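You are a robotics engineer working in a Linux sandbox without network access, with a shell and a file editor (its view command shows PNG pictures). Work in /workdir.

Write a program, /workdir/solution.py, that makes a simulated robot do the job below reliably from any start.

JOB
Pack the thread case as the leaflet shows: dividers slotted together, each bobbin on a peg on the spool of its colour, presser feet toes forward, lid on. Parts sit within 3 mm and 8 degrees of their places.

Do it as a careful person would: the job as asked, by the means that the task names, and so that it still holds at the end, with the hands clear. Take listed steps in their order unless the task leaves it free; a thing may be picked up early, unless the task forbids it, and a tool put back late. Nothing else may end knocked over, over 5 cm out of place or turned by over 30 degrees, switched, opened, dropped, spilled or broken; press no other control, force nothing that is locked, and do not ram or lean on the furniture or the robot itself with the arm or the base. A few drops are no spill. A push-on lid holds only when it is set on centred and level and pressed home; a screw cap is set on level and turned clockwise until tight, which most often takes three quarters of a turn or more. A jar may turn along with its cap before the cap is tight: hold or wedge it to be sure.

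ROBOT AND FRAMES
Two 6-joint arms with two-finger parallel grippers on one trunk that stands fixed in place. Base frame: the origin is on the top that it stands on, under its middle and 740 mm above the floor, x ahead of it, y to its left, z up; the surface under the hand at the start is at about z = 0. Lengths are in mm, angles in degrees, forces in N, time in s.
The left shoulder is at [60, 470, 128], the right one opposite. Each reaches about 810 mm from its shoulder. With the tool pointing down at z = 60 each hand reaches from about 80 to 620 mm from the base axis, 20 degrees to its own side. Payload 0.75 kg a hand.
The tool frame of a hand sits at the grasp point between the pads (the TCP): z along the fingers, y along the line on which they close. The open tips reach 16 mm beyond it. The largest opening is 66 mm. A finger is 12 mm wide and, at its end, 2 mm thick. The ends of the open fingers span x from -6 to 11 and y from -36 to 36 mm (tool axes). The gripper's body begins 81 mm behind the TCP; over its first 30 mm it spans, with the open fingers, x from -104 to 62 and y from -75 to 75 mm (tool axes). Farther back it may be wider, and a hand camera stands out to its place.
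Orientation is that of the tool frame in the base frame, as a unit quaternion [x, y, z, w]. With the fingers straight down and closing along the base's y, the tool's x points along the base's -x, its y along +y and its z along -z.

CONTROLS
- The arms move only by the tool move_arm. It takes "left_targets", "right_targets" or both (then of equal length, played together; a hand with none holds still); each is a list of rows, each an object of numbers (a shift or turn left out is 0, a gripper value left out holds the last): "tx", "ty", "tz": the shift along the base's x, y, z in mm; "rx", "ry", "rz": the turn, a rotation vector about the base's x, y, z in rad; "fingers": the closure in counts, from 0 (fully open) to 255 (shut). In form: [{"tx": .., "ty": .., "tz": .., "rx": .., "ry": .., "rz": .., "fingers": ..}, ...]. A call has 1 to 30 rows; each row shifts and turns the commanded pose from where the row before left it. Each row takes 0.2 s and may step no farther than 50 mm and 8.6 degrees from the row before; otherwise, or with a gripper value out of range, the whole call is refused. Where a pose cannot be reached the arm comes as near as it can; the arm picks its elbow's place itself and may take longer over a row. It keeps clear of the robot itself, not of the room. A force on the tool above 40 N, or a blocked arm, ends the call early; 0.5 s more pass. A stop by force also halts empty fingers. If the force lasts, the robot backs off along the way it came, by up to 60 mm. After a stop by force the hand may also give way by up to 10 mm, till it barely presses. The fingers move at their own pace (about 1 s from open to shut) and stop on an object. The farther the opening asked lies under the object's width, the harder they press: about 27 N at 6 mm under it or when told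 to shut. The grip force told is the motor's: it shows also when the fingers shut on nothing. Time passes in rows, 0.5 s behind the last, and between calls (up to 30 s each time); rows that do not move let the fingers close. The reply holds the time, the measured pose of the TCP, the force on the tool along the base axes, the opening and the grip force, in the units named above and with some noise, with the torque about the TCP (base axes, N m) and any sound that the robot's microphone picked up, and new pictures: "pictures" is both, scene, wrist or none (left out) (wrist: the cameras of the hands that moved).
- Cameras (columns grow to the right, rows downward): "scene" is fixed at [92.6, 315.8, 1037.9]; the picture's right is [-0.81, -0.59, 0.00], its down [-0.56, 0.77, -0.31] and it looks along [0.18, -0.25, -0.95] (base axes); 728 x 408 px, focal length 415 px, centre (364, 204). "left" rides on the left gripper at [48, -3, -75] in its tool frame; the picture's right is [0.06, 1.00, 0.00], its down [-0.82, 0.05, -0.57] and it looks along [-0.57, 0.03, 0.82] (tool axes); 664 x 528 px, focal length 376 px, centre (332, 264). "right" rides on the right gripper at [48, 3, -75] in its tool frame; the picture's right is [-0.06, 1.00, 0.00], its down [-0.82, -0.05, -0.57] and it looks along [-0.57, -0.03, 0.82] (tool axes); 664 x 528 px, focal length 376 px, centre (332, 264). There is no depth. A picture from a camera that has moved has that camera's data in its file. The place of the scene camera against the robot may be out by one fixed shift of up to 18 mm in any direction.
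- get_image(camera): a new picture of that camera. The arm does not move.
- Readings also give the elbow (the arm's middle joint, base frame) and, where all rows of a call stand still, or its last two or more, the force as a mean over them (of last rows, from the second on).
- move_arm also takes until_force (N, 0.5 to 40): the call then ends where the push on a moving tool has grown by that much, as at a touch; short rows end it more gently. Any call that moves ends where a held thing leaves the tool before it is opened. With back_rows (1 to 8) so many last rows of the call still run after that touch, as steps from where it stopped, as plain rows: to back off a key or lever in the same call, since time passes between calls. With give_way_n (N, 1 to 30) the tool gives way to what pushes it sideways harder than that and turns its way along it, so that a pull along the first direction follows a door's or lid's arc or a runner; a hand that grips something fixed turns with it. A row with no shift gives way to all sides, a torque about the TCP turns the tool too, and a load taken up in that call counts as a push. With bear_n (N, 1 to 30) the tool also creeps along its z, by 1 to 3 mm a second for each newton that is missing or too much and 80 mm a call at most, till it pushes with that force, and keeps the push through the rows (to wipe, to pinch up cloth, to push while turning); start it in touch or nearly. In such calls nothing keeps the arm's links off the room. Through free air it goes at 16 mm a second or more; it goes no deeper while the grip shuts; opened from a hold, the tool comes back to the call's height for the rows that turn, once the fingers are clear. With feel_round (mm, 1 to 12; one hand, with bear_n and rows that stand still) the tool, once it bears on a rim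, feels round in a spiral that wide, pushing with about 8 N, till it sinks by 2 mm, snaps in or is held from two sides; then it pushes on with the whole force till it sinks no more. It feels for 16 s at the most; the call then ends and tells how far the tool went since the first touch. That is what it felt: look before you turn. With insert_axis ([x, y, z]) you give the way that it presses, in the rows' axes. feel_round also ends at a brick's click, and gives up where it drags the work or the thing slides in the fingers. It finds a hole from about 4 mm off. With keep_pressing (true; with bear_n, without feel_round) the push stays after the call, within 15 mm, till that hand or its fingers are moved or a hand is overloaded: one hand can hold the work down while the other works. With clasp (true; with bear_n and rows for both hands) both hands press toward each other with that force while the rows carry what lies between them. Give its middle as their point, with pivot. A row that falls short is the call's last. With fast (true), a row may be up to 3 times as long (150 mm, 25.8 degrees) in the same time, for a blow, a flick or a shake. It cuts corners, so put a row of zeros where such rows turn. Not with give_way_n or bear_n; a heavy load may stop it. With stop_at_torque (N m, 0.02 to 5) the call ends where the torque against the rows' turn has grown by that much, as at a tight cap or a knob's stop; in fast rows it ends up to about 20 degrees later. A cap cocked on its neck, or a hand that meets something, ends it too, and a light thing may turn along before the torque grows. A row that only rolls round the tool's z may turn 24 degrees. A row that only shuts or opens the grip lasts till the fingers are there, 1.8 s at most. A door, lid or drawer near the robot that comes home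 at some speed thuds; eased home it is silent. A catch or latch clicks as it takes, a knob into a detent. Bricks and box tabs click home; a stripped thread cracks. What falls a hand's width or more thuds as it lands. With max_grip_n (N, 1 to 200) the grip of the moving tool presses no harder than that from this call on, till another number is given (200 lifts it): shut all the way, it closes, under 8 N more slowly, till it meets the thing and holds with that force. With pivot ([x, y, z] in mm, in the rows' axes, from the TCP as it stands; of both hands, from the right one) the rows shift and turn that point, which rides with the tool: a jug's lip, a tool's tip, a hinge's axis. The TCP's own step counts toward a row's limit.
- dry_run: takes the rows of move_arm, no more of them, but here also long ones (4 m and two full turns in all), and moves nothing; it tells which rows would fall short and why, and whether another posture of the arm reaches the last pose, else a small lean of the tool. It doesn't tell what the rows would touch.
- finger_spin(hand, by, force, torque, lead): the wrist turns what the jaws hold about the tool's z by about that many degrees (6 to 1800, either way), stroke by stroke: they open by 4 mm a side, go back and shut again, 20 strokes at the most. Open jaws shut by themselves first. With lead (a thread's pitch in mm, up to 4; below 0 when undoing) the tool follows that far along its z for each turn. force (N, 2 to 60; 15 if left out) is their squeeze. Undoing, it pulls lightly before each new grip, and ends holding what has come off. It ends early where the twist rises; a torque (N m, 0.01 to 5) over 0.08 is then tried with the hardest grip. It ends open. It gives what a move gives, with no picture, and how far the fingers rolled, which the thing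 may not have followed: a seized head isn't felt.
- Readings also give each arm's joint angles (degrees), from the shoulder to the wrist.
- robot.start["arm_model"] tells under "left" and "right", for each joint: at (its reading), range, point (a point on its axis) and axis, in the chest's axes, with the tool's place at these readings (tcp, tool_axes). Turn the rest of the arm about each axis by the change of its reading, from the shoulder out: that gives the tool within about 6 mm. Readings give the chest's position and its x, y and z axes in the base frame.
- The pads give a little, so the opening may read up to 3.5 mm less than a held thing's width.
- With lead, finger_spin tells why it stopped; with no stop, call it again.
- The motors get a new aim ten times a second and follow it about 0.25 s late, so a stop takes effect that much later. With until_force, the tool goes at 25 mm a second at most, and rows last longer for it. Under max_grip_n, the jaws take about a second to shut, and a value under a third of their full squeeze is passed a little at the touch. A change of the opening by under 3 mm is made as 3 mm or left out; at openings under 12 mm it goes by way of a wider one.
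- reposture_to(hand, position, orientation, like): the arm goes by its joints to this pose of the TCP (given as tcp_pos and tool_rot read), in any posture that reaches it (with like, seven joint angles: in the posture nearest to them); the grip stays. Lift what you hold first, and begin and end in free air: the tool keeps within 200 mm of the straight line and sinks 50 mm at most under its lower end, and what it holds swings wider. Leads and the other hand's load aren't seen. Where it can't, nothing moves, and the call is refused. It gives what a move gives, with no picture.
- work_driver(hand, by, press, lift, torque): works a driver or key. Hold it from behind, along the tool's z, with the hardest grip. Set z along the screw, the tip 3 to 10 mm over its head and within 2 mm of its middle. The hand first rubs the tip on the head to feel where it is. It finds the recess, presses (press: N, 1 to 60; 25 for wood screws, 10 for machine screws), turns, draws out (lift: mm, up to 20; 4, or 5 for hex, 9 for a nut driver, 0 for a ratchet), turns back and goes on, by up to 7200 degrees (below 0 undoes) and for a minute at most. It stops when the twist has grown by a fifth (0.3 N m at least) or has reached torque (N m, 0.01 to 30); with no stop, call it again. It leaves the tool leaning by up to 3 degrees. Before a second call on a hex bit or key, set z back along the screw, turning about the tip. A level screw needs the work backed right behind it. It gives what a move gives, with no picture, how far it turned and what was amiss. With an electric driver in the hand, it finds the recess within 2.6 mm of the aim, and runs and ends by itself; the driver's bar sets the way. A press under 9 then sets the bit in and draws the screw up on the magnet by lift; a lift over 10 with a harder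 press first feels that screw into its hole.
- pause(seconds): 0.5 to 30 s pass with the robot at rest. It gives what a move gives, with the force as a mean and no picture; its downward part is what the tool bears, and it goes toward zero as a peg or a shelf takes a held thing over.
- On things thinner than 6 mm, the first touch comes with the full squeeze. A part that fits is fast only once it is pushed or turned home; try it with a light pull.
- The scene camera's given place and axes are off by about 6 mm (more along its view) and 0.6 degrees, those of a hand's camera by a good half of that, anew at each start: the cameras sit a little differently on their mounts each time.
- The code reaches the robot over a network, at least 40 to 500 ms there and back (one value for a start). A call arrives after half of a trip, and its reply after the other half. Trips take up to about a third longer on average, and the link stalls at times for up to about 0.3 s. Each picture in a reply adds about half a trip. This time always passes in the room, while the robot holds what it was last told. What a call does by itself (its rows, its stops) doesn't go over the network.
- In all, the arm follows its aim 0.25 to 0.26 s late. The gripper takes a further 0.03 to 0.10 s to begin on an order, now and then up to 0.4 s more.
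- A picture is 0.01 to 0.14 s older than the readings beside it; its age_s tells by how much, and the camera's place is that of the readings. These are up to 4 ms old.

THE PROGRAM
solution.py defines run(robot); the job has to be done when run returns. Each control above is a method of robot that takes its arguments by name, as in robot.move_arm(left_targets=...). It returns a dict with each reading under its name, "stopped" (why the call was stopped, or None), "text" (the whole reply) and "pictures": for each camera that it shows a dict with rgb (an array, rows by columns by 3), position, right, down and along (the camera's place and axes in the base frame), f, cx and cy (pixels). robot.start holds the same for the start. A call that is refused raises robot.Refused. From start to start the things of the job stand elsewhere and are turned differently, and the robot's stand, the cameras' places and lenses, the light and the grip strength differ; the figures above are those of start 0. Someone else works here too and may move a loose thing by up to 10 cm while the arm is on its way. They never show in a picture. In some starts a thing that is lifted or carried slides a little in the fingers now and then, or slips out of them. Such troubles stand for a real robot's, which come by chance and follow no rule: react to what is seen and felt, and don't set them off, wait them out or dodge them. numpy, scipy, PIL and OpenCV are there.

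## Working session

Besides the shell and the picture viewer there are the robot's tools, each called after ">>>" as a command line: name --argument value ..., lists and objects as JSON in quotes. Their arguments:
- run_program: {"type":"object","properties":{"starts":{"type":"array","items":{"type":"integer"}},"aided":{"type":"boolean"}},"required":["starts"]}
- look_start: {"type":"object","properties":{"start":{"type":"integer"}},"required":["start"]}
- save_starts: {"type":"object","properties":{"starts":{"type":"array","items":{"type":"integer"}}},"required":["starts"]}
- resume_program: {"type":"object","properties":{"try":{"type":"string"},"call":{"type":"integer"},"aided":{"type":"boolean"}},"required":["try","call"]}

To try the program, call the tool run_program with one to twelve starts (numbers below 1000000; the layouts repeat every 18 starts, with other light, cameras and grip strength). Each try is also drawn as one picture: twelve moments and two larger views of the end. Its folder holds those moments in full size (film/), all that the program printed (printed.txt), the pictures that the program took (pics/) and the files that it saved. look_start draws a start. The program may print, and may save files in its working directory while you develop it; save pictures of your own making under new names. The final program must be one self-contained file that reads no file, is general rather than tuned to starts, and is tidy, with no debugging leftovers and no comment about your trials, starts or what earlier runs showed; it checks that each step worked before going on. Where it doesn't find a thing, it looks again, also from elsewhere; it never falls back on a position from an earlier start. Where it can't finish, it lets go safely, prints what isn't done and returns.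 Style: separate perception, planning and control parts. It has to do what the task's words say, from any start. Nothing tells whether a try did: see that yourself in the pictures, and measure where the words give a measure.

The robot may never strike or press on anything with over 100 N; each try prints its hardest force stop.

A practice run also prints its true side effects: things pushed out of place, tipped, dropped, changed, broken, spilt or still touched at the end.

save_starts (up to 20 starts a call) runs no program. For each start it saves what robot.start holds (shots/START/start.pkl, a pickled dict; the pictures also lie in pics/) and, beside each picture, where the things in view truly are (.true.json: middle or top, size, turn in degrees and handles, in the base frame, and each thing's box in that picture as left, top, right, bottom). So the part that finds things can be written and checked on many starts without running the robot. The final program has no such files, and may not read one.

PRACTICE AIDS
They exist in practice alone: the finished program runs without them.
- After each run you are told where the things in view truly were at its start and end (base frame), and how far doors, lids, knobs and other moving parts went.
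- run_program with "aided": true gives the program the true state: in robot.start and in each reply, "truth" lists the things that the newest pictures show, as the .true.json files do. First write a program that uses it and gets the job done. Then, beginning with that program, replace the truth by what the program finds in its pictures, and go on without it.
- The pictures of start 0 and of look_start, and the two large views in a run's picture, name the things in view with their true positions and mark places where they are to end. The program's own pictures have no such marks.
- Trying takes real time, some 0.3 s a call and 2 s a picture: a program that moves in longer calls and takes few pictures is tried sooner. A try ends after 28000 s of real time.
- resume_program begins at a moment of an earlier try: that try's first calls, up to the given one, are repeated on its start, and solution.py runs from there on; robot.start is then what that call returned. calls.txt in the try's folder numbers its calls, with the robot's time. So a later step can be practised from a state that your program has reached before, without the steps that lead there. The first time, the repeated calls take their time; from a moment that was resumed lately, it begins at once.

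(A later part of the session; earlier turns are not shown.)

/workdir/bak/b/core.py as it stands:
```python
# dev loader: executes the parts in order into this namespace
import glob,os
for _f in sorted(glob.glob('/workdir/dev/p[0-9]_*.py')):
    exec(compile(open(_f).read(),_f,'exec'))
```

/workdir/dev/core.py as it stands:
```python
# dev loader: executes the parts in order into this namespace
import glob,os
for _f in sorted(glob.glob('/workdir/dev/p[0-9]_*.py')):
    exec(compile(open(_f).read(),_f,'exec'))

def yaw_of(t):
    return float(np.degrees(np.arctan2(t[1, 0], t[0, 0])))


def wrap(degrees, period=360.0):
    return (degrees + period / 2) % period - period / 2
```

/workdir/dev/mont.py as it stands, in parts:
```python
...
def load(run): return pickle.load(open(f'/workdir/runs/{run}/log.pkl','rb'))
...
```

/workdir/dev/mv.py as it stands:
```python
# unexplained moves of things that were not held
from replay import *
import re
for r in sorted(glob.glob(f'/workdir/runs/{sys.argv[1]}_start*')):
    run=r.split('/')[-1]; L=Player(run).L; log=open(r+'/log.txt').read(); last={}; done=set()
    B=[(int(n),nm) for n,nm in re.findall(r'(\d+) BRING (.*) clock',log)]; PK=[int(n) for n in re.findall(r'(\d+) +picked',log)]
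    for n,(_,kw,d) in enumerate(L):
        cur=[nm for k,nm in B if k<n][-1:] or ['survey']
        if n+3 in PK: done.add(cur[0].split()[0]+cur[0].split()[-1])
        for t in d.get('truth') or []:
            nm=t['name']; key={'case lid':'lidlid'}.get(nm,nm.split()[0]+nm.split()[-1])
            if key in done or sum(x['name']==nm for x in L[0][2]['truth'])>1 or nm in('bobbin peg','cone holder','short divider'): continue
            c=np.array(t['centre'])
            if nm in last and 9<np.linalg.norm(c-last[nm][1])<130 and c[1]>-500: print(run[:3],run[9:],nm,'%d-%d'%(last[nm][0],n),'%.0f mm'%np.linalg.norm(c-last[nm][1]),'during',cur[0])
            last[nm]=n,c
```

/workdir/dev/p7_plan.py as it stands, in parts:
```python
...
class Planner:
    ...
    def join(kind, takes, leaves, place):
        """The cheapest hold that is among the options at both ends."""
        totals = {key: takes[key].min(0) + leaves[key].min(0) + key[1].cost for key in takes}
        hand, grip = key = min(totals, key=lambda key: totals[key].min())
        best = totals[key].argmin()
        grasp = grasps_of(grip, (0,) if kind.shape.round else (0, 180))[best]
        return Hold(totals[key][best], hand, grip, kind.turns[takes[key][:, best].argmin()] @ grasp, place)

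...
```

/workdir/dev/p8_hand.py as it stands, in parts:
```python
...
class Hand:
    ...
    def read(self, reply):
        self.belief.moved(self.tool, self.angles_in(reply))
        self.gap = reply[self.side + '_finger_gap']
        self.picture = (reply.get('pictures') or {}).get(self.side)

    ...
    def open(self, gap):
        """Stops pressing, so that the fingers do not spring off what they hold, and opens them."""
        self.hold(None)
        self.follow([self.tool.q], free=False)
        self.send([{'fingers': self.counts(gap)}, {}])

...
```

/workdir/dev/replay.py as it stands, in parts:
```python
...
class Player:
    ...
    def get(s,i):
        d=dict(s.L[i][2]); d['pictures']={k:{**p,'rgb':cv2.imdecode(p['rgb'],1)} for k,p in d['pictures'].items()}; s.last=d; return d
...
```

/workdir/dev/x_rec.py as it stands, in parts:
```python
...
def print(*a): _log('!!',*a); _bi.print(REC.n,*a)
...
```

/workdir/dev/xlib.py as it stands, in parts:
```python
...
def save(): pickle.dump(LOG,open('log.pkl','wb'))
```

View /workdir/v/a.png

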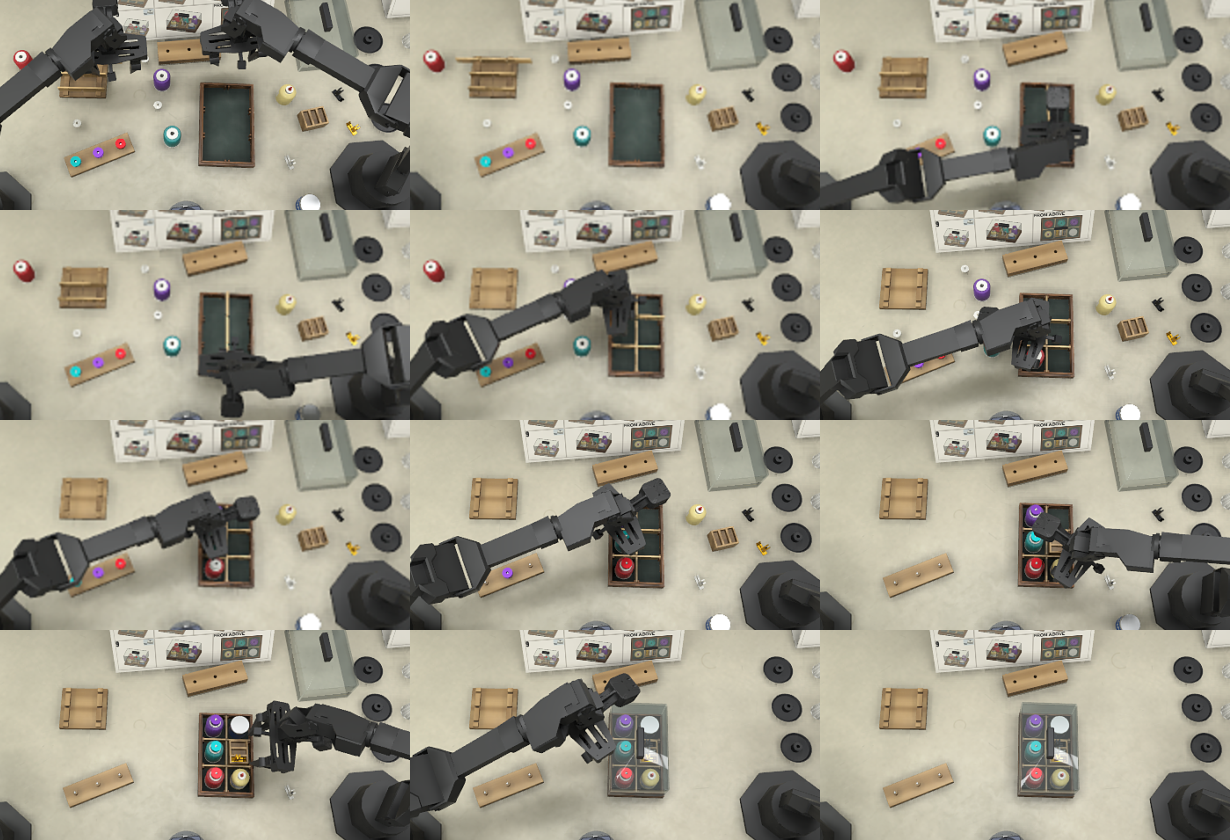

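```bash
cd /workdir/dev; sed -n '1,60p' ../runs/030_start137/calls.txt | tr '\n' ';' | sed 's/ s move_arm/ m/g'; echo; ls ../runs/030_start137/pics | grep png | head -45 | tr '\n' ' '; cat > t.py <<'E'
from replay import *
L=Player('030_start137').L
for n in range(22,45):
    nm,kw,d=L[n]
    print(n,nm,'%.1f'%d.get('clock',0),np.round(d.get('left_tcp_pos',[0])),np.round(d.get('left_ft_force',[0])),len(kw.get('left_targets',[])),len(kw.get('right_targets',[])),list(d.get('pictures',{})))
nm,kw,d=L[29]
p=np.array(L[28][2]['left_tcp_pos'])
for r in kw['left_targets']:
    p=p+[r['tx'],r['ty'],r['tz']]; print(np.round(p),np.round(np.degrees([r['rx'],r['ry'],r['rz']]),1))
E
python t.py
```

```text
1 1.1 s pause;2 2.2 s reposture_to;3 6.0 m;4 6.8 s reposture_to;5 10.6 m;6 10.7 s get_image;7 17.8 m;8 20.6 m;9 22.9 m;10 26.4 m;11 27.7 m;12 29.4 m;13 31.1 m;14 34.4 m;15 38.5 m;16 42.5 m;17 46.1 m;18 49.2 m;19 50.5 m;20 52.2 m;21 53.9 m;22 84.0 s get_image;23 87.5 m;24 92.4 m;25 94.4 m;26 96.4 m;27 97.8 m;28 99.4 m;29 105.1 m;30 107.0 m;31 109.0 m;32 115.7 m;33 122.3 m;34 125.0 m;35 126.1 m;36 127.1 m;37 128.7 m;38 131.6 m;39 133.3 m;40 134.5 m;41 135.5 m;42 136.5 m;43 137.5 m;44 138.9 m;45 139.9 m;46 141.1 m;47 142.5 m;48 143.8 m;49 148.8 m;50 153.6 m;51 158.2 m;52 159.7 m;53 161.4 m;54 163.0 m;55 164.6 m;56 167.9 m;57 169.8 m;58 171.8 m;59 172.8 m;60 173.8 m;
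000_left.png 000_right.png 000_scene.png 007_scene.png 008_left.png 010_left.png 011_left.png 013_left.png 014_left.png 015_left.png 017_left.png 020_right.png 021_right.png 023_right.png 024_right.png 026_right.png 027_right.png 028_right.png 029_scene.png 031_left.png 033_left.png 038_left.png 040_left.png 050_left.png 052_left.png 062_left.png 065_right.png 066_right.png 068_right.png 072_right.png 074_right.png 089_right.png 090_scene.png 092_left.png 094_left.png 098_left.png 099_left.png 116_left.png 117_scene.png 118_left.png 119_left.png 123_left.png 125_left.png 140_left.png 142_scene.png 22 get_image 0.0 [0] [0] 0 0 ['scene']
23 move_arm 87.5 [246. 556. 280.] [5. 1. 5.] 0 13 []
24 move_arm 92.4 [440. 271. 101.] [3. 0. 4.] 21 0 ['left']
25 move_arm 94.4 [439. 247.  61.] [ 2. -1.  4.] 3 0 ['left']
26 move_arm 96.4 [438. 247.  37.] [ 2. -2.  4.] 4 0 []
27 move_arm 97.8 [438. 247.  37.] [ 3. -0.  4.] 2 0 []
28 move_arm 99.4 [438. 247.  64.] [-2.  0. -6.] 5 0 []
29 move_arm 105.1 [ 213. -116.   76.] [-2. 24. -2.] 24 0 ['left']
30 move_arm 107.0 [ 220. -116.   62.] [-1. -6.  5.] 3 0 ['left']
31 move_arm 109.0 [ 219. -116.   60.] [-4. 15.  0.] 3 0 []
32 move_arm 115.7 [ 220. -117.   51.] [-4. 23. -0.] 30 0 []
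33 move_arm 122.3 [ 222. -118.   49.] [  2. -26.   1.] 30 0 []
34 move_arm 125.0 [ 222. -118.   49.] [  2. -18.   3.] 11 0 []
35 move_arm 126.1 [ 221. -119.   63.] [-1.  1.  0.] 2 0 []
36 move_arm 127.1 [ 221. -119.   63.] [-1. -0.  0.] 2 0 []
37 move_arm 128.7 [ 219. -101.   94.] [  3. -26.   2.] 5 0 []
38 move_arm 131.6 [324. 107.  68.] [ 0. -2.  4.] 11 0 ['left']
39 move_arm 133.3 [321. 108.  34.] [-0. -2.  5.] 5 0 ['left']
40 move_arm 134.5 [321. 108.  32.] [-3.  2.  9.] 2 0 []
41 move_arm 135.5 [321. 108.  32.] [-2.  6. 11.] 2 0 []
42 move_arm 136.5 [321. 108.  32.] [-2.  2. 10.] 2 0 []
43 move_arm 137.5 [321. 108.  32.] [-3.  5. 12.] 2 0 []
44 move_arm 138.9 [323. 107.  32.] [-4.  1. 19.] 4 0 []
[435. 247.  97.] [-0.1  0.3 -0. ]
[434. 248. 132.] [ 0.   0.  -0.1]
[430. 227. 121.] [3.9 4.3 2.5]
[425. 208. 118.] [3.7 2.5 3.1]
[420. 189. 115.] [3.8 1.9 3.5]
[414. 169. 112.] [3.7 1.2 3.8]
[408. 150. 110.] [3.6 0.6 4.1]
[400. 130. 108.] [ 3.3 -0.1  4.3]
[392. 110. 107.] [ 3.  -0.7  4.6]
[382.  91. 106.] [ 2.6 -1.3  4.8]
[371.  71. 106.] [ 2.1 -1.8  5. ]
[359.  51. 106.] [ 1.5 -2.2  5.1]
[346.  31. 106.] [ 0.9 -2.6  5.3]
[331.  12. 107.] [ 0.3 -2.9  5.3]
[314.  -7. 109.] [-0.4 -3.1  5.4]
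[296. -26. 111.] [-1.2 -3.3  5.4]
[277. -44. 113.] [-1.9 -3.3  5.4]
[255. -60. 116.] [-2.7 -3.3  5.4]
[232. -76. 120.] [-3.4 -3.2  5.3]
[207. -90. 124.] [-4.1 -3.   5.2]
[ 208. -100.  106.] [-0.1 -0.  -0. ]
[ 209. -109.   88.] [-0. -0.  0.]
[ 210. -119.   70.] [ 0.2  0.  -0.3]Traceback (most recent call last):
  File "/workdir/dev/t.py", line 9, in <module>
    p=p+[r['tx'],r['ty'],r['tz']]; print(np.round(p),np.round(np.degrees([r['rx'],r['ry'],r['rz']]),1))
         ~^^^^^^
KeyError: 'tx'
```

```bash
cd /workdir/dev; cat > t.py <<'E'
from PIL import Image
R='/workdir/runs/030_start137/pics/'
M=Image.new('RGB',(1328,408+528))
M.paste(Image.open(R+'029_scene.png'),(0,0)); M.paste(Image.open(R+'007_scene.png').crop((100,0,700,408)),(728,0))
M.paste(Image.open(R+'038_left.png'),(0,408)); M.paste(Image.open(R+'033_left.png'),(664,408))
M.save('/workdir/v/a.png')
E
python t.py
```

```text
(no output)
```

View /workdir/v/a.png

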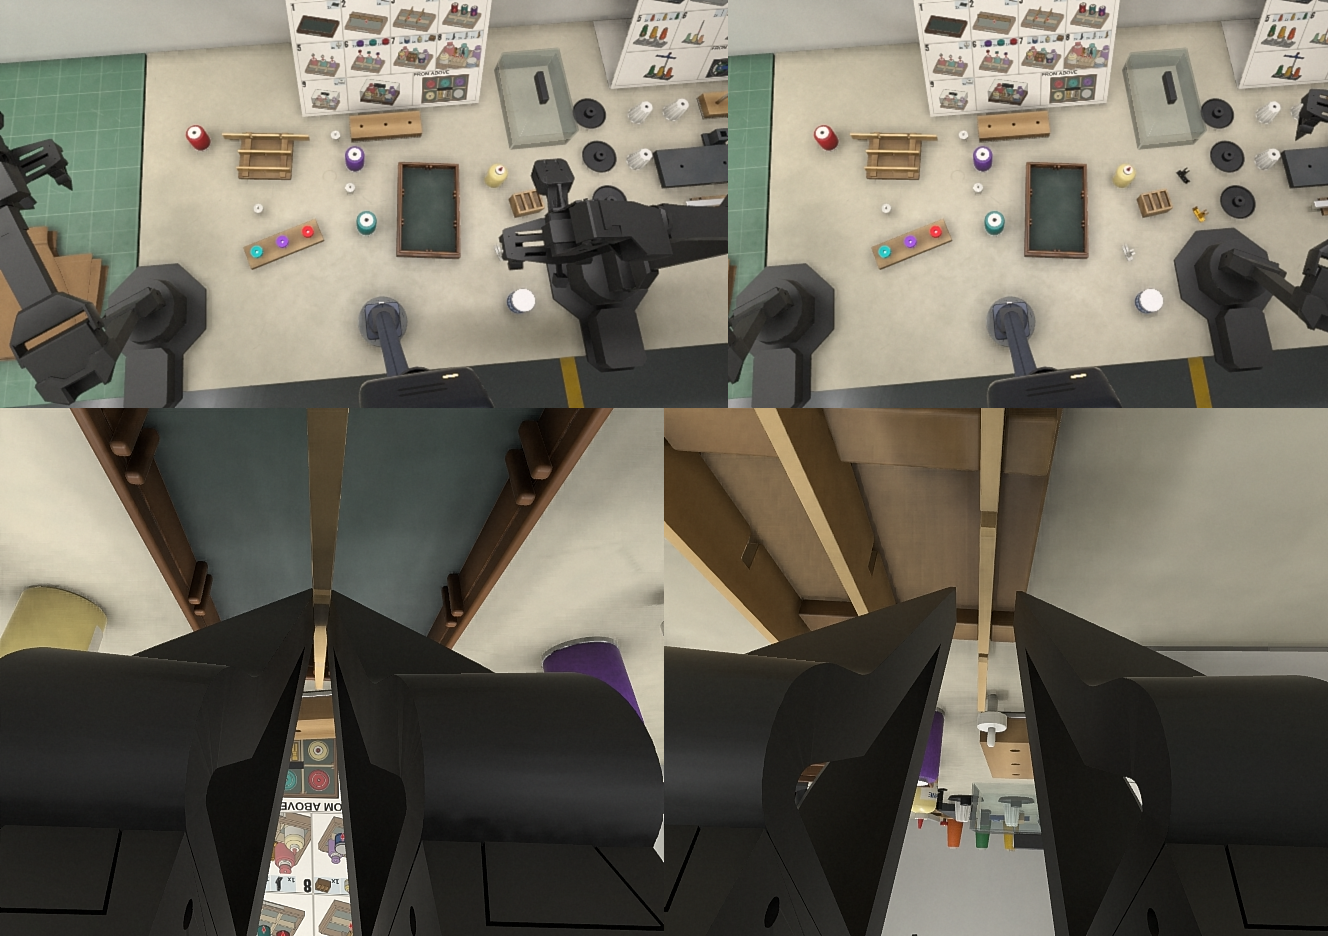

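```bash
cd /workdir/dev; timeout 550 python mv.py '0[23][02349]' 2>&1 | tail -60
```

```text
020 71 red spool 78-79 58 mm during red spool
020 71 red spool 79-80 10 mm during red spool
022 73 purple spool 101-102 57 mm during purple spool
022 73 purple spool 102-103 12 mm during purple spool
022 75 thread case 64-65 11 mm during long divider
022 75 thread case 65-66 11 mm during long divider
022 76 teal spool 101-102 68 mm during teal spool
023 93 teal spool 130-131 62 mm during teal spool
023 95 cone dish 411-411 110 mm during lid
023 95 cone dish 411-412 110 mm during lid
023 96 thread case 38-39 9 mm during long divider
023 96 teal spool 122-123 60 mm during teal spool
023 97 cone dish 446-446 110 mm during lid
023 98 teal spool 129-130 51 mm during teal spool
024 110 thread case 37-38 9 mm during long divider
024 120 purple spool 161-162 23 mm during purple spool
024 120 purple spool 162-163 39 mm during purple spool
029 129 cone dish 555-555 110 mm during lid
029 129 cone dish 555-556 110 mm during lid
029 129 cone dish 556-556 110 mm during lid
029 129 cone dish 556-556 110 mm during lid
030 132 folded brown shorts 363-363 19 mm during white foot
030 132 folded brown shorts 363-364 19 mm during white foot
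030 132 folded brown shorts 364-364 19 mm during white foot
030 132 folded brown shorts 364-365 19 mm during white foot
030 132 folded brown shorts 365-365 19 mm during white foot
030 132 folded brown shorts 365-366 19 mm during white foot
030 132 folded brown shorts 366-366 19 mm during white foot
030 132 folded brown shorts 366-367 19 mm during white foot
030 132 folded brown shorts 368-368 19 mm during white foot
030 132 folded brown shorts 368-383 19 mm during black foot
030 137 red spool 116-117 98 mm during red spool
030 147 cone dish 438-438 110 mm during lid
030 147 cone dish 438-439 110 mm during lid
030 147 cone dish 439-439 110 mm during lid
```

```bash
cd /workdir/dev; cat > hm.py <<'E'
# hm.py RUNGLOB : did holders move between the first overhead picture and the film's end?
import glob,sys,re,json,numpy as np,cv2
for r in sorted(glob.glob(f'/workdir/runs/{sys.argv[1]}_start*')):
    log=open(r+'/log.txt').read()
    sc=sorted(glob.glob(r+'/pics/*_scene.png'))[1]; J=json.load(open(sc[:-4]+'.json'))
    A=cv2.imread(sc); B=cv2.imread(sorted(glob.glob(r+'/film/*.png'))[-1]); B=cv2.resize(B[20:379],(728,408))
    out=[]
    for nm in ('rack','bobbin strip','peg strip'):
        m=re.search(r'find %s \d+ [\d.]+ \[\([\d.]+, (-?\d+), (-?\d+)'%nm,log)
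        if not m: continue
        p=np.array([int(m[1]),int(m[2]),15])-J['position']; u,v=[int(J['f']*(p@J[k])/(p@J['along'])+J[c]) for k,c in(('right','cx'),('down','cy'))]
        if not(80<u<648 and 60<v<350): continue
        T=A[v-26:v+26,u-40:u+40]; y0=max(v-70,0); S=B[y0:v+70,u-80:u+80]
        R=cv2.matchTemplate(S,T,cv2.TM_CCOEFF_NORMED); at=R[v-26-y0-2:v-26-y0+3,38:43].max()
        if at<0.9: out.append('%s %.2f'%(nm,at))
    if out: print(r.split('/')[-1],out)
E
cat ../runs/030_start137/pics/007_scene.json | head -c 600; echo; python hm.py '0[23][02349]'
```

```text
{"position": [-57.6, 48.0, 1109.7], "right": [-0.0766, -0.9971, 0.0], "down": [-0.955, 0.0734, -0.2873], "along": [0.2865, -0.022, -0.9578], "f": 518.8, "cx": 364.0, "cy": 204.0, "age_s": 0.072}Traceback (most recent call last):
  File "/workdir/dev/hm.py", line 5, in <module>
    sc=sorted(glob.glob(r+'/pics/*_scene.png'))[1]; J=json.load(open(sc[:-4]+'.json'))
       ~~~~~~~~~~~~~~~~~~~~~~~~~~~~~~~~~~~~~~~~^^^
IndexError: list index out of range
```

```bash
cd /workdir/dev; for r in ../runs/02[02349]_start* ; do echo -n "$(basename $r):$(ls $r/pics 2>/dev/null| wc -l)/$(ls $r/film 2>/dev/null | wc -l) "; done; df -h /workdir | tail -1
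```

```text
020_start54:0/0 020_start57:0/0 020_start62:0/0 020_start64:0/0 020_start66:0/0 020_start67:0/0 020_start68:0/0 020_start70:0/0 020_start71:0/0 022_start73:0/0 022_start74:0/0 022_start75:0/0 022_start76:0/0 022_start80:0/0 022_start83:0/0 022_start84:0/0 022_start86:0/0 022_start88:0/0 023_start100:0/0 023_start103:0/0 023_start105:0/0 023_start93:0/0 023_start95:0/0 023_start96:0/0 023_start97:0/0 023_start98:0/0 023_start99:0/0 024_start107:0/0 024_start108:0/0 024_start109:0/0 024_start110:0/0 024_start112:0/0 024_start116:0/0 024_start119:0/0 024_start120:0/0 024_start122:0/0 029_start126:368/12 029_start128:280/12 029_start129:372/12 029_start131:340/12 029_start133:292/12 029_start135:304/12 029_start136:320/12 029_start138:286/12 029_start139:300/12 029_start141:272/12 /dev/vda        252G   11G   71G  14% /
```

```bash
cd /workdir/dev; cat replay.py | head -40; cat > hm.py <<'E'
# hm.py RUNGLOB : did holders move between the first overhead picture and the last?
from replay import *
import re,cv2
for r in sorted(glob.glob(f'/workdir/runs/{sys.argv[1]}_start*')):
    log=open(r+'/log.txt').read(); L=Player(r.split('/')[-1]).L
    P=[d['pictures']['scene'] for nm,kw,d in L if nm=='get_image' and 'scene' in d['pictures']]
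    J=P[0]; dec=lambda p: p['rgb'] if getattr(p['rgb'],'ndim',0)==3 else cv2.imdecode(np.frombuffer(p['rgb'],np.uint8),1)
    A,B=dec(P[0]),dec(P[-1]); out=[]
    for nm in ('rack','bobbin strip','peg strip'):
        m=re.search(r'find %s \d+ [\d.]+ \[\([\d.]+, (-?\d+), (-?\d+)'%nm,log)
        if not m: continue
        p=np.array([int(m[1]),int(m[2]),15])-J['position']; u,v=[int(J['f']*(p@J[k])/(p@J['along'])+J[c]) for k,c in(('right','cx'),('down','cy'))]
        if not(80<u<648 and 30<v<350): out.append(nm+' ?'); continue
        T=A[v-26:v+26,u-40:u+40]; y0=max(v-70,0); S=B[y0:v+70,u-80:u+80]
        R=cv2.matchTemplate(S,T,cv2.TM_CCOEFF_NORMED); at=R[v-26-y0-2:v-26-y0+3,38:43].max()
        if nm=='peg strip' or at<.6: out.append('%s %.2f'%(nm[:3],at))
    lid=re.findall(r'find lid \d+ [\d.]+ \[\([\d.]+, (-?\d+), (-?\d+)',log)
    print(r.split('/')[-1].replace('_start',' '),*out,len(P),*[','.join(x) for x in lid][:4],end=' | ')
E
timeout 560 python hm.py '0[23][02349]'
```

```text
from core import *
import pickle,time,sys
from mont import *
np.set_printoptions(suppress=True,linewidth=200,precision=2)
RUNS=('007_start0','008_start1','008_start3','008_start6','008_start10','008_start11','008_start13')
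class Fake: pass
def setup(run):
    st,LOG,MV=load(run); r=Fake(); r.start=st; B=Belief(); H={s:Hand(r,s,B) for s in ('left','right')}; W=World(B,list(H.values()))
    for h in H.values(): B.moved(h.tool,h.tool.angles(pose((250,h.sign*560,280),spin(2,h.sign*25)@spin(1,180))))
    return W,H,LOG
def hview(W,H,e):
    h=H[e['side']]; W.belief.moved(h.tool,e['q']); h.gap=e['gap']; h.picture=e['picture']
    return W.kept(W.hand_view(h))
def overlay(W,v,things=None,k=1,box=None):
    im=(255*(np.clip(v.rgb,0,255)/255)**.8).astype(np.uint8); pts=[]
    for th in things or W.known():
        t=inverse(v.camera.pose)@th.pose
        if v.shows(apply(t,th.kind.shape.hull)).any():
            P,*_=visible_edges(v,th.kind.shape,t,W.bodies(v.camera,th),W.table_in(v)[:3,2],most=700); pts.append(v.project(apply(t,P)))
    if box=='auto':
        th=things[0]; m=apply(inverse(v.camera.pose)@th.pose,th.kind.shape.middle); c=v.project(m); h=th.kind.shape.radius/m[2]*v.f*1.2; k=k/(2*h); box=(c[0]-h,c[1]-h,c[0]+h,c[1]+h)
    if box is None: box=(0,0,im.shape[1],im.shape[0])
    M=np.array([[k,0,-box[0]*k],[0,k,-box[1]*k]],float)
    im=cv2.warpAffine(im,M,(int(round((box[2]-box[0])*k)),int(round((box[3]-box[1])*k))),flags=cv2.INTER_CUBIC)
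    for p in (np.vstack(pts+[np.zeros((0,2))])-box[:2])*k: cv2.circle(im,(int(p[0]*16),int(p[1]*16)),8,(0,255,255),-1,cv2.LINE_AA,4)
    return im if v.camera is W.overhead else np.ascontiguousarray(im[::-1,::-1])
KINDS={'thread case':CASE,'long divider':LONG_DIVIDER,'short divider':SHORT_DIVIDER,'bobbin peg':PEG,'foot block':BLOCK,'oil bottle':OIL,'pin tin':TIN,
 **{c+' spool':k for c,k in SPOOLS.items()},**{c+' bobbin':k for c,k in BOBBINS.items()},**{c+' presser foot':k for c,k in FEET.items()}}
class Player:
    Refused=RuntimeError
    def __init__(s,run):
        s.L=[]
        for name in sorted(glob.glob(f'/workdir/runs/{run}/rec*.pkl')):
            f=open(name,'rb')
            try:
                while 1: s.L.append(pickle.load(f))
            except EOFError: pass
        s.n=0; s.start=s.get(0)
    def get(s,i):
        d=dict(s.L[i][2]); d['pictures']={k:{**p,'rgb':cv2.imdecode(p['rgb'],1)} for k,p in d['pictures'].items()}; s.last=d; return d
020 54 peg 1.00 1 474,-232 | 020 57 peg 1.00 1 477,-225 | 020 62 peg 1.00 1 396,-247 | 020 64 peg 1.00 1 464,-330 | 020 66 peg 1.00 1 465,-399 | 020 67 peg 1.00 1 523,-277 | 020 68 peg 1.00 1 424,-248 | 020 70 peg 0.81 3 393,-184 | 020 71 peg 1.00 2 430,-284 | 022 73 peg 1.00 1 473,-333 | 022 74 peg 1.00 1 403,-260 | 022 75 peg 0.93 13 477,-228 | 022 76 peg 1.00 1 496,-381 | 022 80 peg 1.00 2 397,-246 | 022 83 peg 1.00 1 484,-409 | 022 84 peg 1.00 1 471,-396 | 022 86 peg 1.00 1 425,-248 | 022 88 peg 1.00 1 394,-180 392,-176 393,-188 | 023 100 rac 0.51 peg 0.95 2 464,-333 | 023 103 bob 0.08 peg 0.81 2 522,-278 | 023 105 rac 0.09 peg 0.36 2 477,-320 | 023 93 bob 0.29 peg 0.51 2 477,-226 | 023 95 bob 0.52 peg 0.97 2 474,-239 | 023 96 rac -0.05 bob 0.57 peg 0.56 2 553,-382 | 023 97 bob 0.40 peg 0.23 2 513,-296 | 023 98 peg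 1.00 3 432,-249 | 023 99 rac 0.46 bob 0.13 peg 0.56 2 466,-239 | 024 107 bob 0.50 peg 0.98 2 427,-283 | 024 108 peg 1.00 1 471,-230 | 024 109 bob 0.44 peg 0.99 2 471,-332 | 024 110 rac -0.26 peg 0.12 3 401,-259 | 024 112 bob -0.03 peg 0.98 3 496,-379 | 024 116 rac 0.56 peg 1.00 11 393,-250 | 024 119 rac 0.01 bob 0.29 peg 0.67 4 475,-403 | 024 120 rac 0.32 peg 0.79 3 472,-394 | 024 122 peg 0.95 2 422,-243 | 029 126 rac 0.09 bob 0.32 peg 0.53 2 473,-231 | 029 128 rac 0.40 bob -0.00 peg 0.29 2 401,-261 | 029 129 bob -0.07 peg 0.80 2 476,-224 410,-227 412,-225 | 029 131 bob 0.46 peg 0.85 4 474,-239 | 029 133 bob 0.53 peg 0.45 2 512,-296 | 029 135 rac 0.25 bob 0.51 peg 0.49 2 465,-239 | 029 136 bob -0.01 peg 0.99 3 464,-338 | 029 138 rac 0.50 peg 0.75 3 470,-395 | 029 139 bob -0.06 peg 0.97 2 520,-276 | 029 141 rac 0.14 bob 0.47 peg 0.39 2 478,-324 | 030 127 rac 0.51 bob 0.23 peg 0.89 21 474,-336 | 030 130 peg 1.00 21 498,-380 | 030 132 rac 0.39 bob 0.29 peg 0.89 22 552,-383 | 030 134 rac 0.34 peg 0.13 21 391,-250 | 030 137 bob 0.10 peg 0.30 23 473,-403 461,-411 462,-408 | 030 140 rac 0.57 peg 1.00 21 420,-242 | 030 142 rac 0.58 bob 0.20 peg 0.55 21 394,-180 | 030 143 bob 0.37 peg 0.99 21 432,-283 | 030 147 bob 0.24 peg 0.75 21 476,-225 | 030 154 rac 0.51 peg 1.00 21 463,-335 | 
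```

```bash
cd /workdir/dev; ls ../runs/023_start105 | grep -v ck | tr '\n' ' '; cat > t.py <<'E'
from replay import *
import re
L=Player('029_start129').L
last=None
for n,(nm,kw,d) in enumerate(L):
    for t in d.get('truth') or []:
        if t['name']=='case lid':
            c=np.array(t['centre'])
            if last is None or np.linalg.norm(c-last[1])>2: print('prev',last and last[0],'now',n,c,t['yaw'])
            last=n,c
print(re.findall(r'(\d+) PICK (.*?) (left|right)',open('/workdir/runs/029_start129/log.txt').read()))
print(open('/workdir/runs/029_start129/printed.txt').read())
E
python t.py
```

```text
calls.txt events.pkl film.png log.txt ovl.pkl printed.txt rec00.pkl rec01.pkl rec02.pkl rec03.pkl rec04.pkl solution.py prev None now 555 [377.  26.  72.] 88.0
[('23', 'long divider', 'left'), ('45', 'short divider', 'left'), ('62', 'short divider', 'left'), ('83', 'red spool', 'left'), ('101', 'red spool', 'right'), ('116', 'teal spool', 'left'), ('135', 'purple spool', 'left'), ('154', 'peg', 'left'), ('172', 'peg', 'left'), ('201', 'peg', 'left'), ('217', 'red bobbin', 'left'), ('233', 'teal bobbin', 'left'), ('249', 'purple bobbin', 'left'), ('274', 'foot block', 'right'), ('288', 'foot block', 'left'), ('311', 'oil bottle', 'right'), ('323', 'oil bottle', 'right'), ('337', 'oil bottle', 'left'), ('359', 'pin tin', 'left'), ('382', 'gold foot', 'right'), ('408', 'white foot', 'left'), ('434', 'black foot', 'right'), ('447', 'black foot', 'right'), ('454', 'black foot', 'right'), ('471', 'black foot', 'left'), ('498', 'lid', 'right'), ('501', 'lid', 'right'), ('525', 'lid', 'left')]
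188 the peg does not go home
258 the case is not where it was
319 the right arm stopped: stopped in row 5 (right hand): the held thing left the tool; the commanded pose is now the measured one
443 the right arm stopped: stopped in row 4 (right hand): the held thing left the tool; the commanded pose is now the measured one
450 the right arm stopped: stopped in row 4 (right hand): the force on the tool passed its limit at 60 N (the readings are from after the stop); the commanded pose is now the measured one
499 the lid is not where it was
556 The thread case is packed.
556 pics 184 cpu 286 real 1869 MB 241
```

```bash
cd /workdir/dev; cat > t.py <<'E'
from PIL import Image
import glob
fs=sorted(glob.glob('/workdir/runs/029_start129/film/*.png'))
print([f.split('/')[-1] for f in fs])
ims=[Image.open(f).convert('RGB').crop((180,20,590,250)) for f in fs]
W,H=ims[0].size
M=Image.new('RGB',(W*3,H*4))
for i,im in enumerate(ims): M.paste(im,((i%3)*W,(i//3)*H))
M.save('/workdir/v/a.png')
E
python t.py; for n in 23 45 62 83 101 116 135 154 274 311 382 434; do sed -n "${n}p" ../runs/029_start129/calls.txt; done | tr '\n' ';'
```

```text
['00_0s.png', '01_30s.png', '02_97s.png', '03_165s.png', '04_242s.png', '05_343s.png', '06_479s.png', '07_666s.png', '08_873s.png', '09_1077s.png', '10_1266s.png', '11_1341s.png']
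23 102.3 s move_arm;45 157.4 s move_arm;62 205.5 s move_arm;83 260.2 s move_arm;101 301.1 s move_arm;116 336.9 s move_arm;135 377.8 s move_arm;154 415.6 s move_arm;274 652.1 s move_arm;311 736.9 s move_arm;382 887.8 s move_arm;434 999.9 s move_arm;
```

View /workdir/v/a.png

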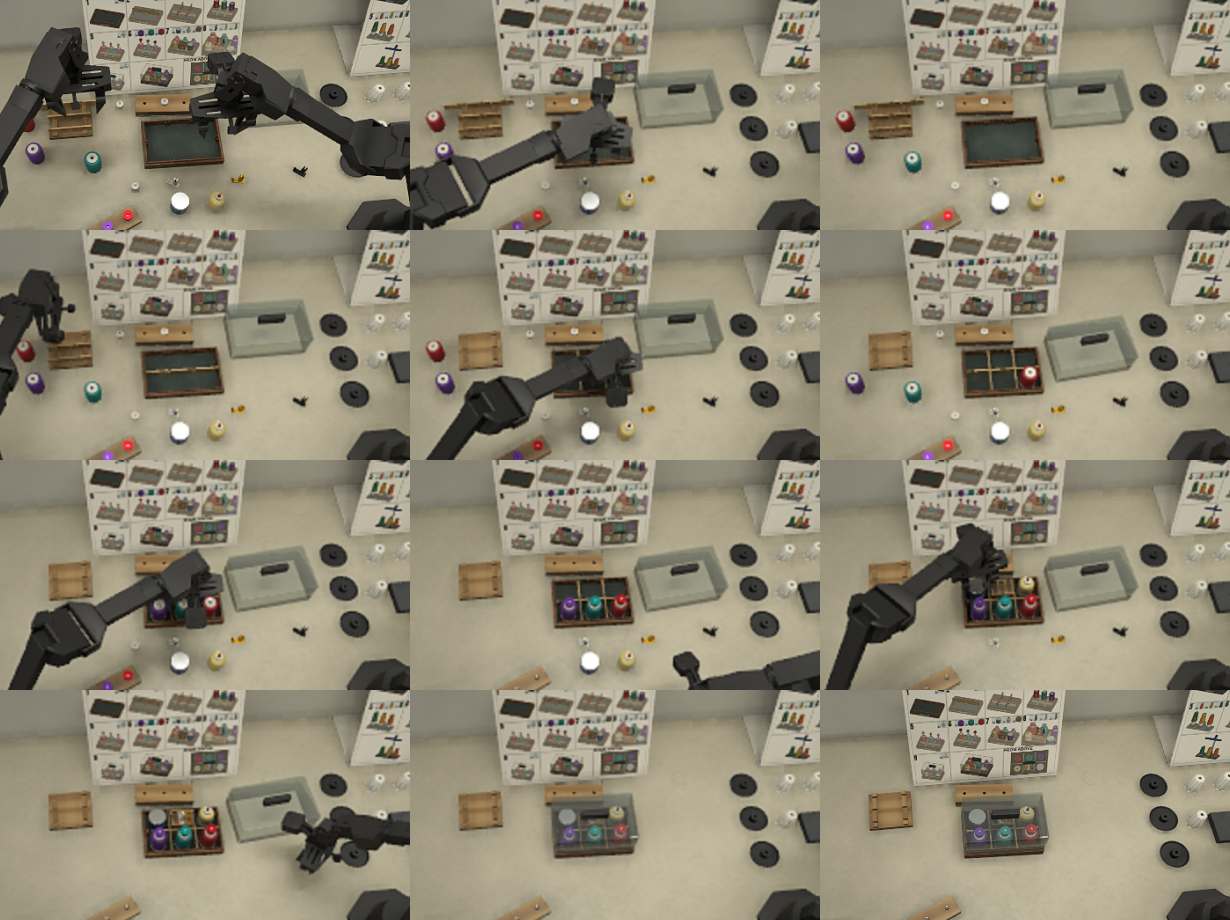

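```bash
cd /workdir/dev; cat p7_plan.py
```

```text
# ============================================================================
# Planning: where a hand fits, how to hold a part, and the way there
# ============================================================================

class Setback(Exception):
    """A step did not work out; the caller looks again and tries anew."""


BITE, EYE = np.array([0, 0, 11.0]), np.array([46, 0, -74.0])
WIDEST, SPREAD = 65.9, 12.0


def heading(position, yaw, pitch):
    """A tool pose that points down, with the fingers leaning ahead by a pitch."""
    return pose(position, spin(2, yaw) @ spin(1, 180 - pitch))


@functools.lru_cache(None)
def gripper_points(gap):
    """Points on the fingers' ends, and on the rest of the gripper, in the tool frame."""
    fingers = [lattice(((-4.9 - 0.37 * up, 4.9 + 0.2 * up), (gap / 2, gap / 2 + 1.5 + 0.45 * up), (16 - up, 16 - up)),
                       4 + up / 8) for up in range(0, 44, 4)]
    roots = lattice(((-30, 30), (gap / 2, gap / 2 + 25), (-78, -36)), 14)
    boxes = (((-38, 38), (-75, 75), (-115, -78)), ((-104, -38), (-22, 22), (-125, -81)),
             ((36, 66), (-17, 17), (-105, -70)), ((-40, 40), (-40, 40), (-250, -115)))
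    fingers = np.vstack(fingers)
    return (np.vstack([fingers, fingers * (1, -1, 1)]),
            np.vstack([roots, roots * (1, -1, 1)] + [lattice(box, 16) for box in boxes]))


@functools.lru_cache(None)
def grasps_of(grip, flips):
    """The tool poses, in a part's frame, that meet a grip."""
    poses = [heading((0, 0, 0), grip.yaw + flip, pitch) for flip in flips for pitch in np.arange(-180, 180, 7.5)]
    return np.array([pose(grip.point) @ t @ pose(-BITE) for t in poses])


class Relief:
    """How high things stand over each millimetre of the table, widened by several margins."""

    MARGINS = (0.6, 2, 4, 8, 16)
    CORNER, SIZE = np.array([-200, -800]), np.array([1100, 1600])

    def __init__(self, bodies):
        solids = sorted((apply(t, solid) for shape, t in bodies for solid in shape.solids), key=lambda solid: solid[:, 2].max())
        self.maps = np.zeros((len(self.MARGINS), *self.SIZE[::-1]), np.uint16)
        for layer, margin in zip(self.maps, self.MARGINS):
            layer[:] = 5 * margin
            for solid in solids:
                outline = cv2.convexHull(np.round((solid[:, :2] - self.CORNER) * 16).astype(np.int32))
                height = int(10 * (solid[:, 2].max() + 0.6 * margin))
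                cv2.fillConvexPoly(layer, outline, height, shift=4)
                cv2.polylines(layer, [outline], True, height, max(int(2 * margin - 1), 1), shift=4)

    def room(self, poses, points):
        """For each pose, how many of the margins the points keep."""
        placed = points.astype(np.float32) @ poses[:, :3, :3].transpose(0, 2, 1).astype(np.float32)
        placed += (poses[:, None, :3, 3] - np.r_[self.CORNER - 0.5, 0]).astype(np.float32)
        x, y = (np.clip(placed[..., i].astype(np.int32), 0, self.SIZE[i] - 1) for i in (0, 1))
        cells, heights = y * self.SIZE[0] + x, 10 * placed[..., 2]
        kept, left = np.zeros(len(poses), int), np.arange(len(poses))
        for layer in self.maps:
            left = left[(heights[left] > layer.ravel()[cells[left]]).all(1)]
            kept[left] += 1
        return kept


class Place:
    """Where a part is to rest: a pose in a parent, and the heights over it at which the part enters a close fit."""

    def __init__(self, parent, local, lips=(), skyline=0):
        self.parent, self.local, self.lips, self.depth = parent, local, lips, max(lips, default=0)
        self.hover = max(self.depth + 25, 45, skyline + 8 - self.pose[2, 3])

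    @property
    def pose(self):
        return self.parent.pose @ self.local


class Hold:
    """A way to take a part to a place: the hand, the grip, and the tool's pose in the part."""

    def __init__(self, cost, hand, grip, grasp, place):
        self.cost, self.hand, self.grip, self.grasp, self.place = cost, hand, grip, grasp, place


class Planner:
    FINGER_COSTS = np.array([(np.inf, 3, 1, 0.3, 0, 0), (10, 3, 1, 0.3, 0, 0)])
    BODY_COSTS = np.array([(np.inf, np.inf, np.inf, 4, 0.8, 0), (np.inf, np.inf, 12, 4, 0.8, 0)])
    TRAVEL_HEIGHT, RELAY_COST = 110, 9

    def __init__(self, world):
        self.world, self.shunned = world, []

    def relief(self, *but):
        return Relief([(thing.kind.shape, thing.pose) for thing in self.world.known()
                       if thing.rides_on_table() and thing not in but])

    @contextlib.contextmanager
    def trial(self, tool):
        """Shuns a tool pose from now on, unless what is done there goes without a setback."""
        self.shunned.append(tool)
        yield
        self.shunned.pop()

    @staticmethod
    def strain(hand, tools, bend):
        """How awkward each tool pose is for an arm; infinite where it cannot be reached with the elbow bent by so much."""
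        q = hand.tool.angles(tools)
        lean = np.degrees(np.arccos(np.clip(-tools[:, 2, 2], -1, 1)))
        reached, room = hand.linkage.allows(q, bend) & (lean < 72), np.full(len(q), np.inf)
        near = reached & (np.linalg.norm(tools[:, :2, 3] - hand.linkage.shoulder[:2], axis=1) < 230)
        room[near] = [hand.linkage.base_room(angles) for angles in q[near]]
        excess = np.stack([lean / 30, (61 - q[:, 2]) / 18, (q[:, 2] - 150) / 10, (np.abs(q[:, 3]) - 60) / 60,
                           (35 - q[:, 4]) / 15, (q[:, 4] - 110) / 10, (np.abs(q[:, 5]) - 145) / 15, (18 - room) / 6,
                           (110 - hand.linkage.trunk_room(tools)) / 13])
        return np.where(reached, (np.maximum(excess, 0) ** 2).sum(0), np.inf)

    def stances(self, hand, relief, tools, gap, rise, leeway=0):
        """The cost of coming straight down on each tool pose; without a relief, for the arm alone.

        A plan is made with no leeway, so that it can be carried out with a leeway of 1.
        """
        cost = np.full(tools.shape[:-2], np.inf)
        down = tools[..., 2, 2] < -0.3
        cost[down] = np.maximum(self.strain(hand, tools[down], 15 - 5 * leeway),
                                0.7 * self.strain(hand, raised(tools[down], rise), 11 - 5 * leeway))
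        for failed in self.shunned:
            cost += 3 * np.exp(-(((tools - failed) * (2, 2, 2, 0.04)) ** 2).sum((-1, -2)))
        if relief is not None:
            for points, costs in zip(gripper_points(round(min(gap, WIDEST))), (self.FINGER_COSTS, self.BODY_COSTS)):
                usable = np.isfinite(cost)
                cost[usable] += costs[leeway, relief.room(tools[usable], points)]
        return cost

    def options(self, kind, t, relief, spread=SPREAD, rise=30):
        """For a part at a pose: the costs of all grasps (by the part's turn and the grasp) for each hand and grip."""
        flips = (0,) if kind.shape.round else (0, 180)
        return {(hand, grip): self.stances(hand, relief, t @ kind.turns[:, None] @ grasps_of(grip, flips),
                                           grip.width + spread, rise)
                for hand in self.world.hands for grip in kind.grips}

    def options_at(self, kind, place, relief):
        """The same for fitting a part into its place."""
        options = self.options(kind, place.pose, relief, 5, place.hover)
        return {(hand, grip): costs + (0 if grip.square else np.inf) for (hand, grip), costs in options.items()}

    @staticmethod
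    def join(kind, takes, leaves, place):
        """The cheapest hold that is among the options at both ends."""
        totals = {key: takes[key].min(0) + leaves[key].min(0) + key[1].cost for key in takes}
        hand, grip = key = min(totals, key=lambda key: totals[key].min())
        best = totals[key].argmin()
        grasp = grasps_of(grip, (0,) if kind.shape.round else (0, 180))[best]
        return Hold(totals[key][best], hand, grip, kind.turns[takes[key][:, best].argmin()] @ grasp, place)

    def direct(self, thing, place):
        kind, relief = thing.kind, self.relief(thing)
        return self.join(kind, self.options(kind, thing.pose, relief), self.options_at(kind, place, relief), place)

    def free_spots(self, relief, radius):
        """Bare spots of the table between the arms, those that both reach best first."""
        bare = (relief.maps[0, ::10, ::10] < 10).astype(np.uint8)
        room = 10 * cv2.distanceTransform(bare, cv2.DIST_L2, 5)[::3, ::3]
        spots = np.stack(np.meshgrid(*(np.arange(0, size, 30) for size in Relief.SIZE)), -1) + Relief.CORNER
        x, y = np.moveaxis(spots, -1, 0)
        merit = np.minimum(room - radius, 45) * 3 - np.hypot(x - 60, np.abs(y) + 470)
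        usable = (room > radius + 14) & (x > 40) & (x < 520) & (np.abs(y) < 340)
        return spots[usable][np.argsort(-merit[usable])]

    def stopovers(self, thing, relief, lying):
        """Places on the table where a part may be set down on its way."""
        kind, outline, spots, places = thing.kind, thing.kind.shape.hull[:, :2], [], []
        rests = [standing(0, 0, 0, yaw) @ rest for rest in kind.rests[:1 + 3 * lying]
                 for yaw in ([0] if kind.shape.round and tilt_of(rest) < 1 else range(0, 360, 30))]
        for spot in self.free_spots(relief, np.clip(40, outline.max(0).min(), np.linalg.norm(outline, axis=1).max())):
            if len(spots) < 14 and all(np.linalg.norm(spot - other) > 55 for other in spots):
                poses = standing(*spot) @ rests
                poses = poses[relief.room(raised(poses, 10), kind.skin) >= 4]
                places += [Place(self.world.table, t) for t in poses]
                spots += [spot] * bool(len(poses))
        return places

    def transfer(self, thing, place):
        """The hold that takes a part to its place or, if there is no good one, to a stopover."""
        kind, relief = thing.kind, self.relief(thing)
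        takes, leaves = self.options(kind, thing.pose, relief), self.options_at(kind, place, relief)
        best = self.join(kind, takes, leaves, place)
        if best.cost < self.RELAY_COST + 3:
            return best

        def via(stop, among):
            there = self.options(kind, stop.pose, among)
            first = self.join(kind, takes, there, stop)
            first.cost += self.join(kind, there, leaves, place).cost + self.RELAY_COST
            return first

        stops = self.stopovers(thing, relief, tilt_of(thing.pose) > 30)
        rough = sorted((via(stop, None) for stop in stops), key=lambda hold: hold.cost)
        return min([best] + [via(hold.place, relief) for hold in rough[:12]], key=lambda hold: hold.cost)

    def stroke(self, thing):
        """A hand, and two tool poses between which its shut fingers push a part to where there is the most room."""
        relief, hull, strokes = self.relief(thing), apply(thing.pose, thing.kind.shape.hull), []
        middle = apply(thing.pose, thing.kind.shape.middle)
        tools = np.array([heading((*middle[:2], hull[:, 2].min() + 6), yaw, pitch) @ pose((0, 0, -16))
                          for yaw in range(0, 360, 15) for pitch in range(-45, 60, 15)])
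        for hand, bearing, length in itertools.product(self.world.hands, range(0, 360, 10), (30, 55)):
            way = spin(2, bearing)[:, 0]
            shifts = np.array([pose(way * step) for step in ((hull - middle) @ way).min() + np.linspace(-8, length, 4)])
            costs = self.stances(hand, relief, shifts[:, None] @ tools, 0, 40).max(0)
            costs -= length / 10 + 2 * relief.room(pose(way * length + (0, 0, 10))[None], hull)
            strokes.append((costs.min(), hand, *shifts[[0, -1]] @ tools[costs.argmin()]))
        cost, *stroke = min(strokes, key=lambda stroke: stroke[0])
        if not np.isfinite(cost):
            raise Setback(f'no finger gets behind the {thing.name}')
        return stroke

    def turn_at(self, hand, place, relief=None):
        """The cost of setting the held part down at a place, and its best turn there. A laden part keeps its heading."""
        turns = hand.held.kind.turns[:1 if self.world.load_of(hand.held) else None]
        tools = place.pose @ turns @ inverse(hand.held.local)
        costs = self.stances(hand, relief or self.relief(), tools, hand.gap + 5, place.hover, leeway=1)
        costs = costs + np.nan_to_num(np.abs(hand.tool.angles(tools) - hand.tool.q)[:, 5]) / 500
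        return costs.min(), turns[costs.argmin()]

    def opening(self, hand):
        """How wide the fingers can open to let go without touching the neighbours."""
        relief, tool = self.relief(*hand.held.place.parent.chain()[1:]), hand.tool.pose[None]
        gaps = np.clip(hand.gap + np.array([14, 11, 8.5, 6]), 13, WIDEST)
        return next((gap for gap in gaps if relief.room(tool, gripper_points(round(gap))[0])[0] > 1), gaps[-1])

    def refuge(self, hand):
        """The best place on the table for the held part, upright if that can be."""
        relief = self.relief()
        places = self.stopovers(hand.held, relief, hand.held.kind not in DIVIDERS)
        costs = [self.turn_at(hand, place, relief)[0] + 20 * (tilt_of(place.local) > 1) for place in places]
        if not np.isfinite(costs).any():
            raise Setback(f'there is no place to set the {hand.held.name} down')
        return places[np.argmin(costs)]

    def lookout(self, hand, tool):
        """A tool pose above and behind another, from which the open hand sees what is there."""
        steps = (25, 50), (45, 30), (15, 75), (60, 60), (35, 15), (90, 90), (55, 0)
        tools = [raised(tool, up) @ pose((0, 0, -back)) for up, back in steps]
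        tools = np.array(tools + [self.within_reach(hand, self.inward(hand, each, 25)) for each in tools])
        return tools[np.argmin(self.stances(hand, self.relief(), tools, WIDEST, 0) + 0.7 * np.arange(len(tools)))]

    def vantage(self, hand, point, distance, wish):
        """The cost of the best tool pose from which the camera sees a point clear of the fingers, and that pose."""
        ahead = hand.camera.local[:3, 3] + distance * np.array([-np.sin(0.3), 0, np.cos(0.3)])
        tools = np.array([heading(point, yaw, pitch) @ pose(-ahead)
                          for yaw in range(0, 360, 15) for pitch in range(-15, 60, 15)])
        costs = self.stances(hand, self.relief(), tools, WIDEST, 0) + wish(tools)
        costs = costs + np.nan_to_num(np.abs(hand.tool.angles(tools) - hand.tool.q).max(1)) / 150
        return costs.min(), tools[costs.argmin()]

    @staticmethod
    def within_reach(hand, tool):
        """A pose near a tool pose that the arm's length and the ranges of its joints allow."""
        q = hand.tool.angles(hand.linkage.pulled_in(tool))
        return hand.tool.pose_at(np.clip(q, hand.linkage.low + 5, hand.linkage.high - 5))

    @staticmethod
    def inward(hand, tool, distance):
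        """A tool pose shifted toward the open middle of the hand's side of the table."""
        way = (310, 200 * hand.sign) - tool[:2, 3]
        return pose((*way * distance / max(np.linalg.norm(way), distance), 0)) @ tool

    def route(self, hand, goal, gap):
        """Joint readings for the way up, across and down to a tool pose. If need be, the way across bends inward."""
        relief, start = self.relief(), hand.tool.pose
        points = [cloud for width in {gap, hand.gap} for cloud in gripper_points(round(width))]
        points = np.vstack(points + ([apply(hand.held.local, hand.held.kind.skin)] if hand.held else []))
        lowest = [apply(t, points)[:, 2].min() for t in (start, goal)]
        near = np.linalg.norm(apply(start, points) - apply(goal, points), axis=1).max() < 110
        levels = [0] * int(near) + list(self.TRAVEL_HEIGHT + np.array([0, 25, 60, 110, 170]))
        for detour, level in itertools.product((0, 100, 200, 400), levels):
            ends = [self.within_reach(hand, raised(t, level - low)) if low < level else t
                    for t, low in zip((start, goal), lowest)]
            corners = [hand.tool.angles(ends[0]) if lowest[0] < level else hand.tool.q, hand.tool.angles(ends[1])]
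            if detour:
                corners[1:1] = [hand.tool.angles(self.within_reach(hand, self.inward(hand, end, detour))) for end in ends]
            if np.isfinite(corners).all() and hand.linkage.allows(np.array(corners[1:]), 6).all():
                across = [q for a, b in zip(corners, corners[1:]) for q in np.linspace(a, b, int(np.abs(a - b).max() / 2) + 3)]
                room = relief.room(np.array([hand.tool.pose_at(q) for q in across]), points)
                if room.min() >= min(4, room[0], room[-1]) and room[1:].min() >= 2:
                    return (hand.line(start, ends[0], 40) if lowest[0] < level else []) + corners[1:] + \
                        (hand.line(ends[1], goal, 30) if lowest[1] < level else [])
        raise Setback(f'no clear way for the {hand.side} hand')
```

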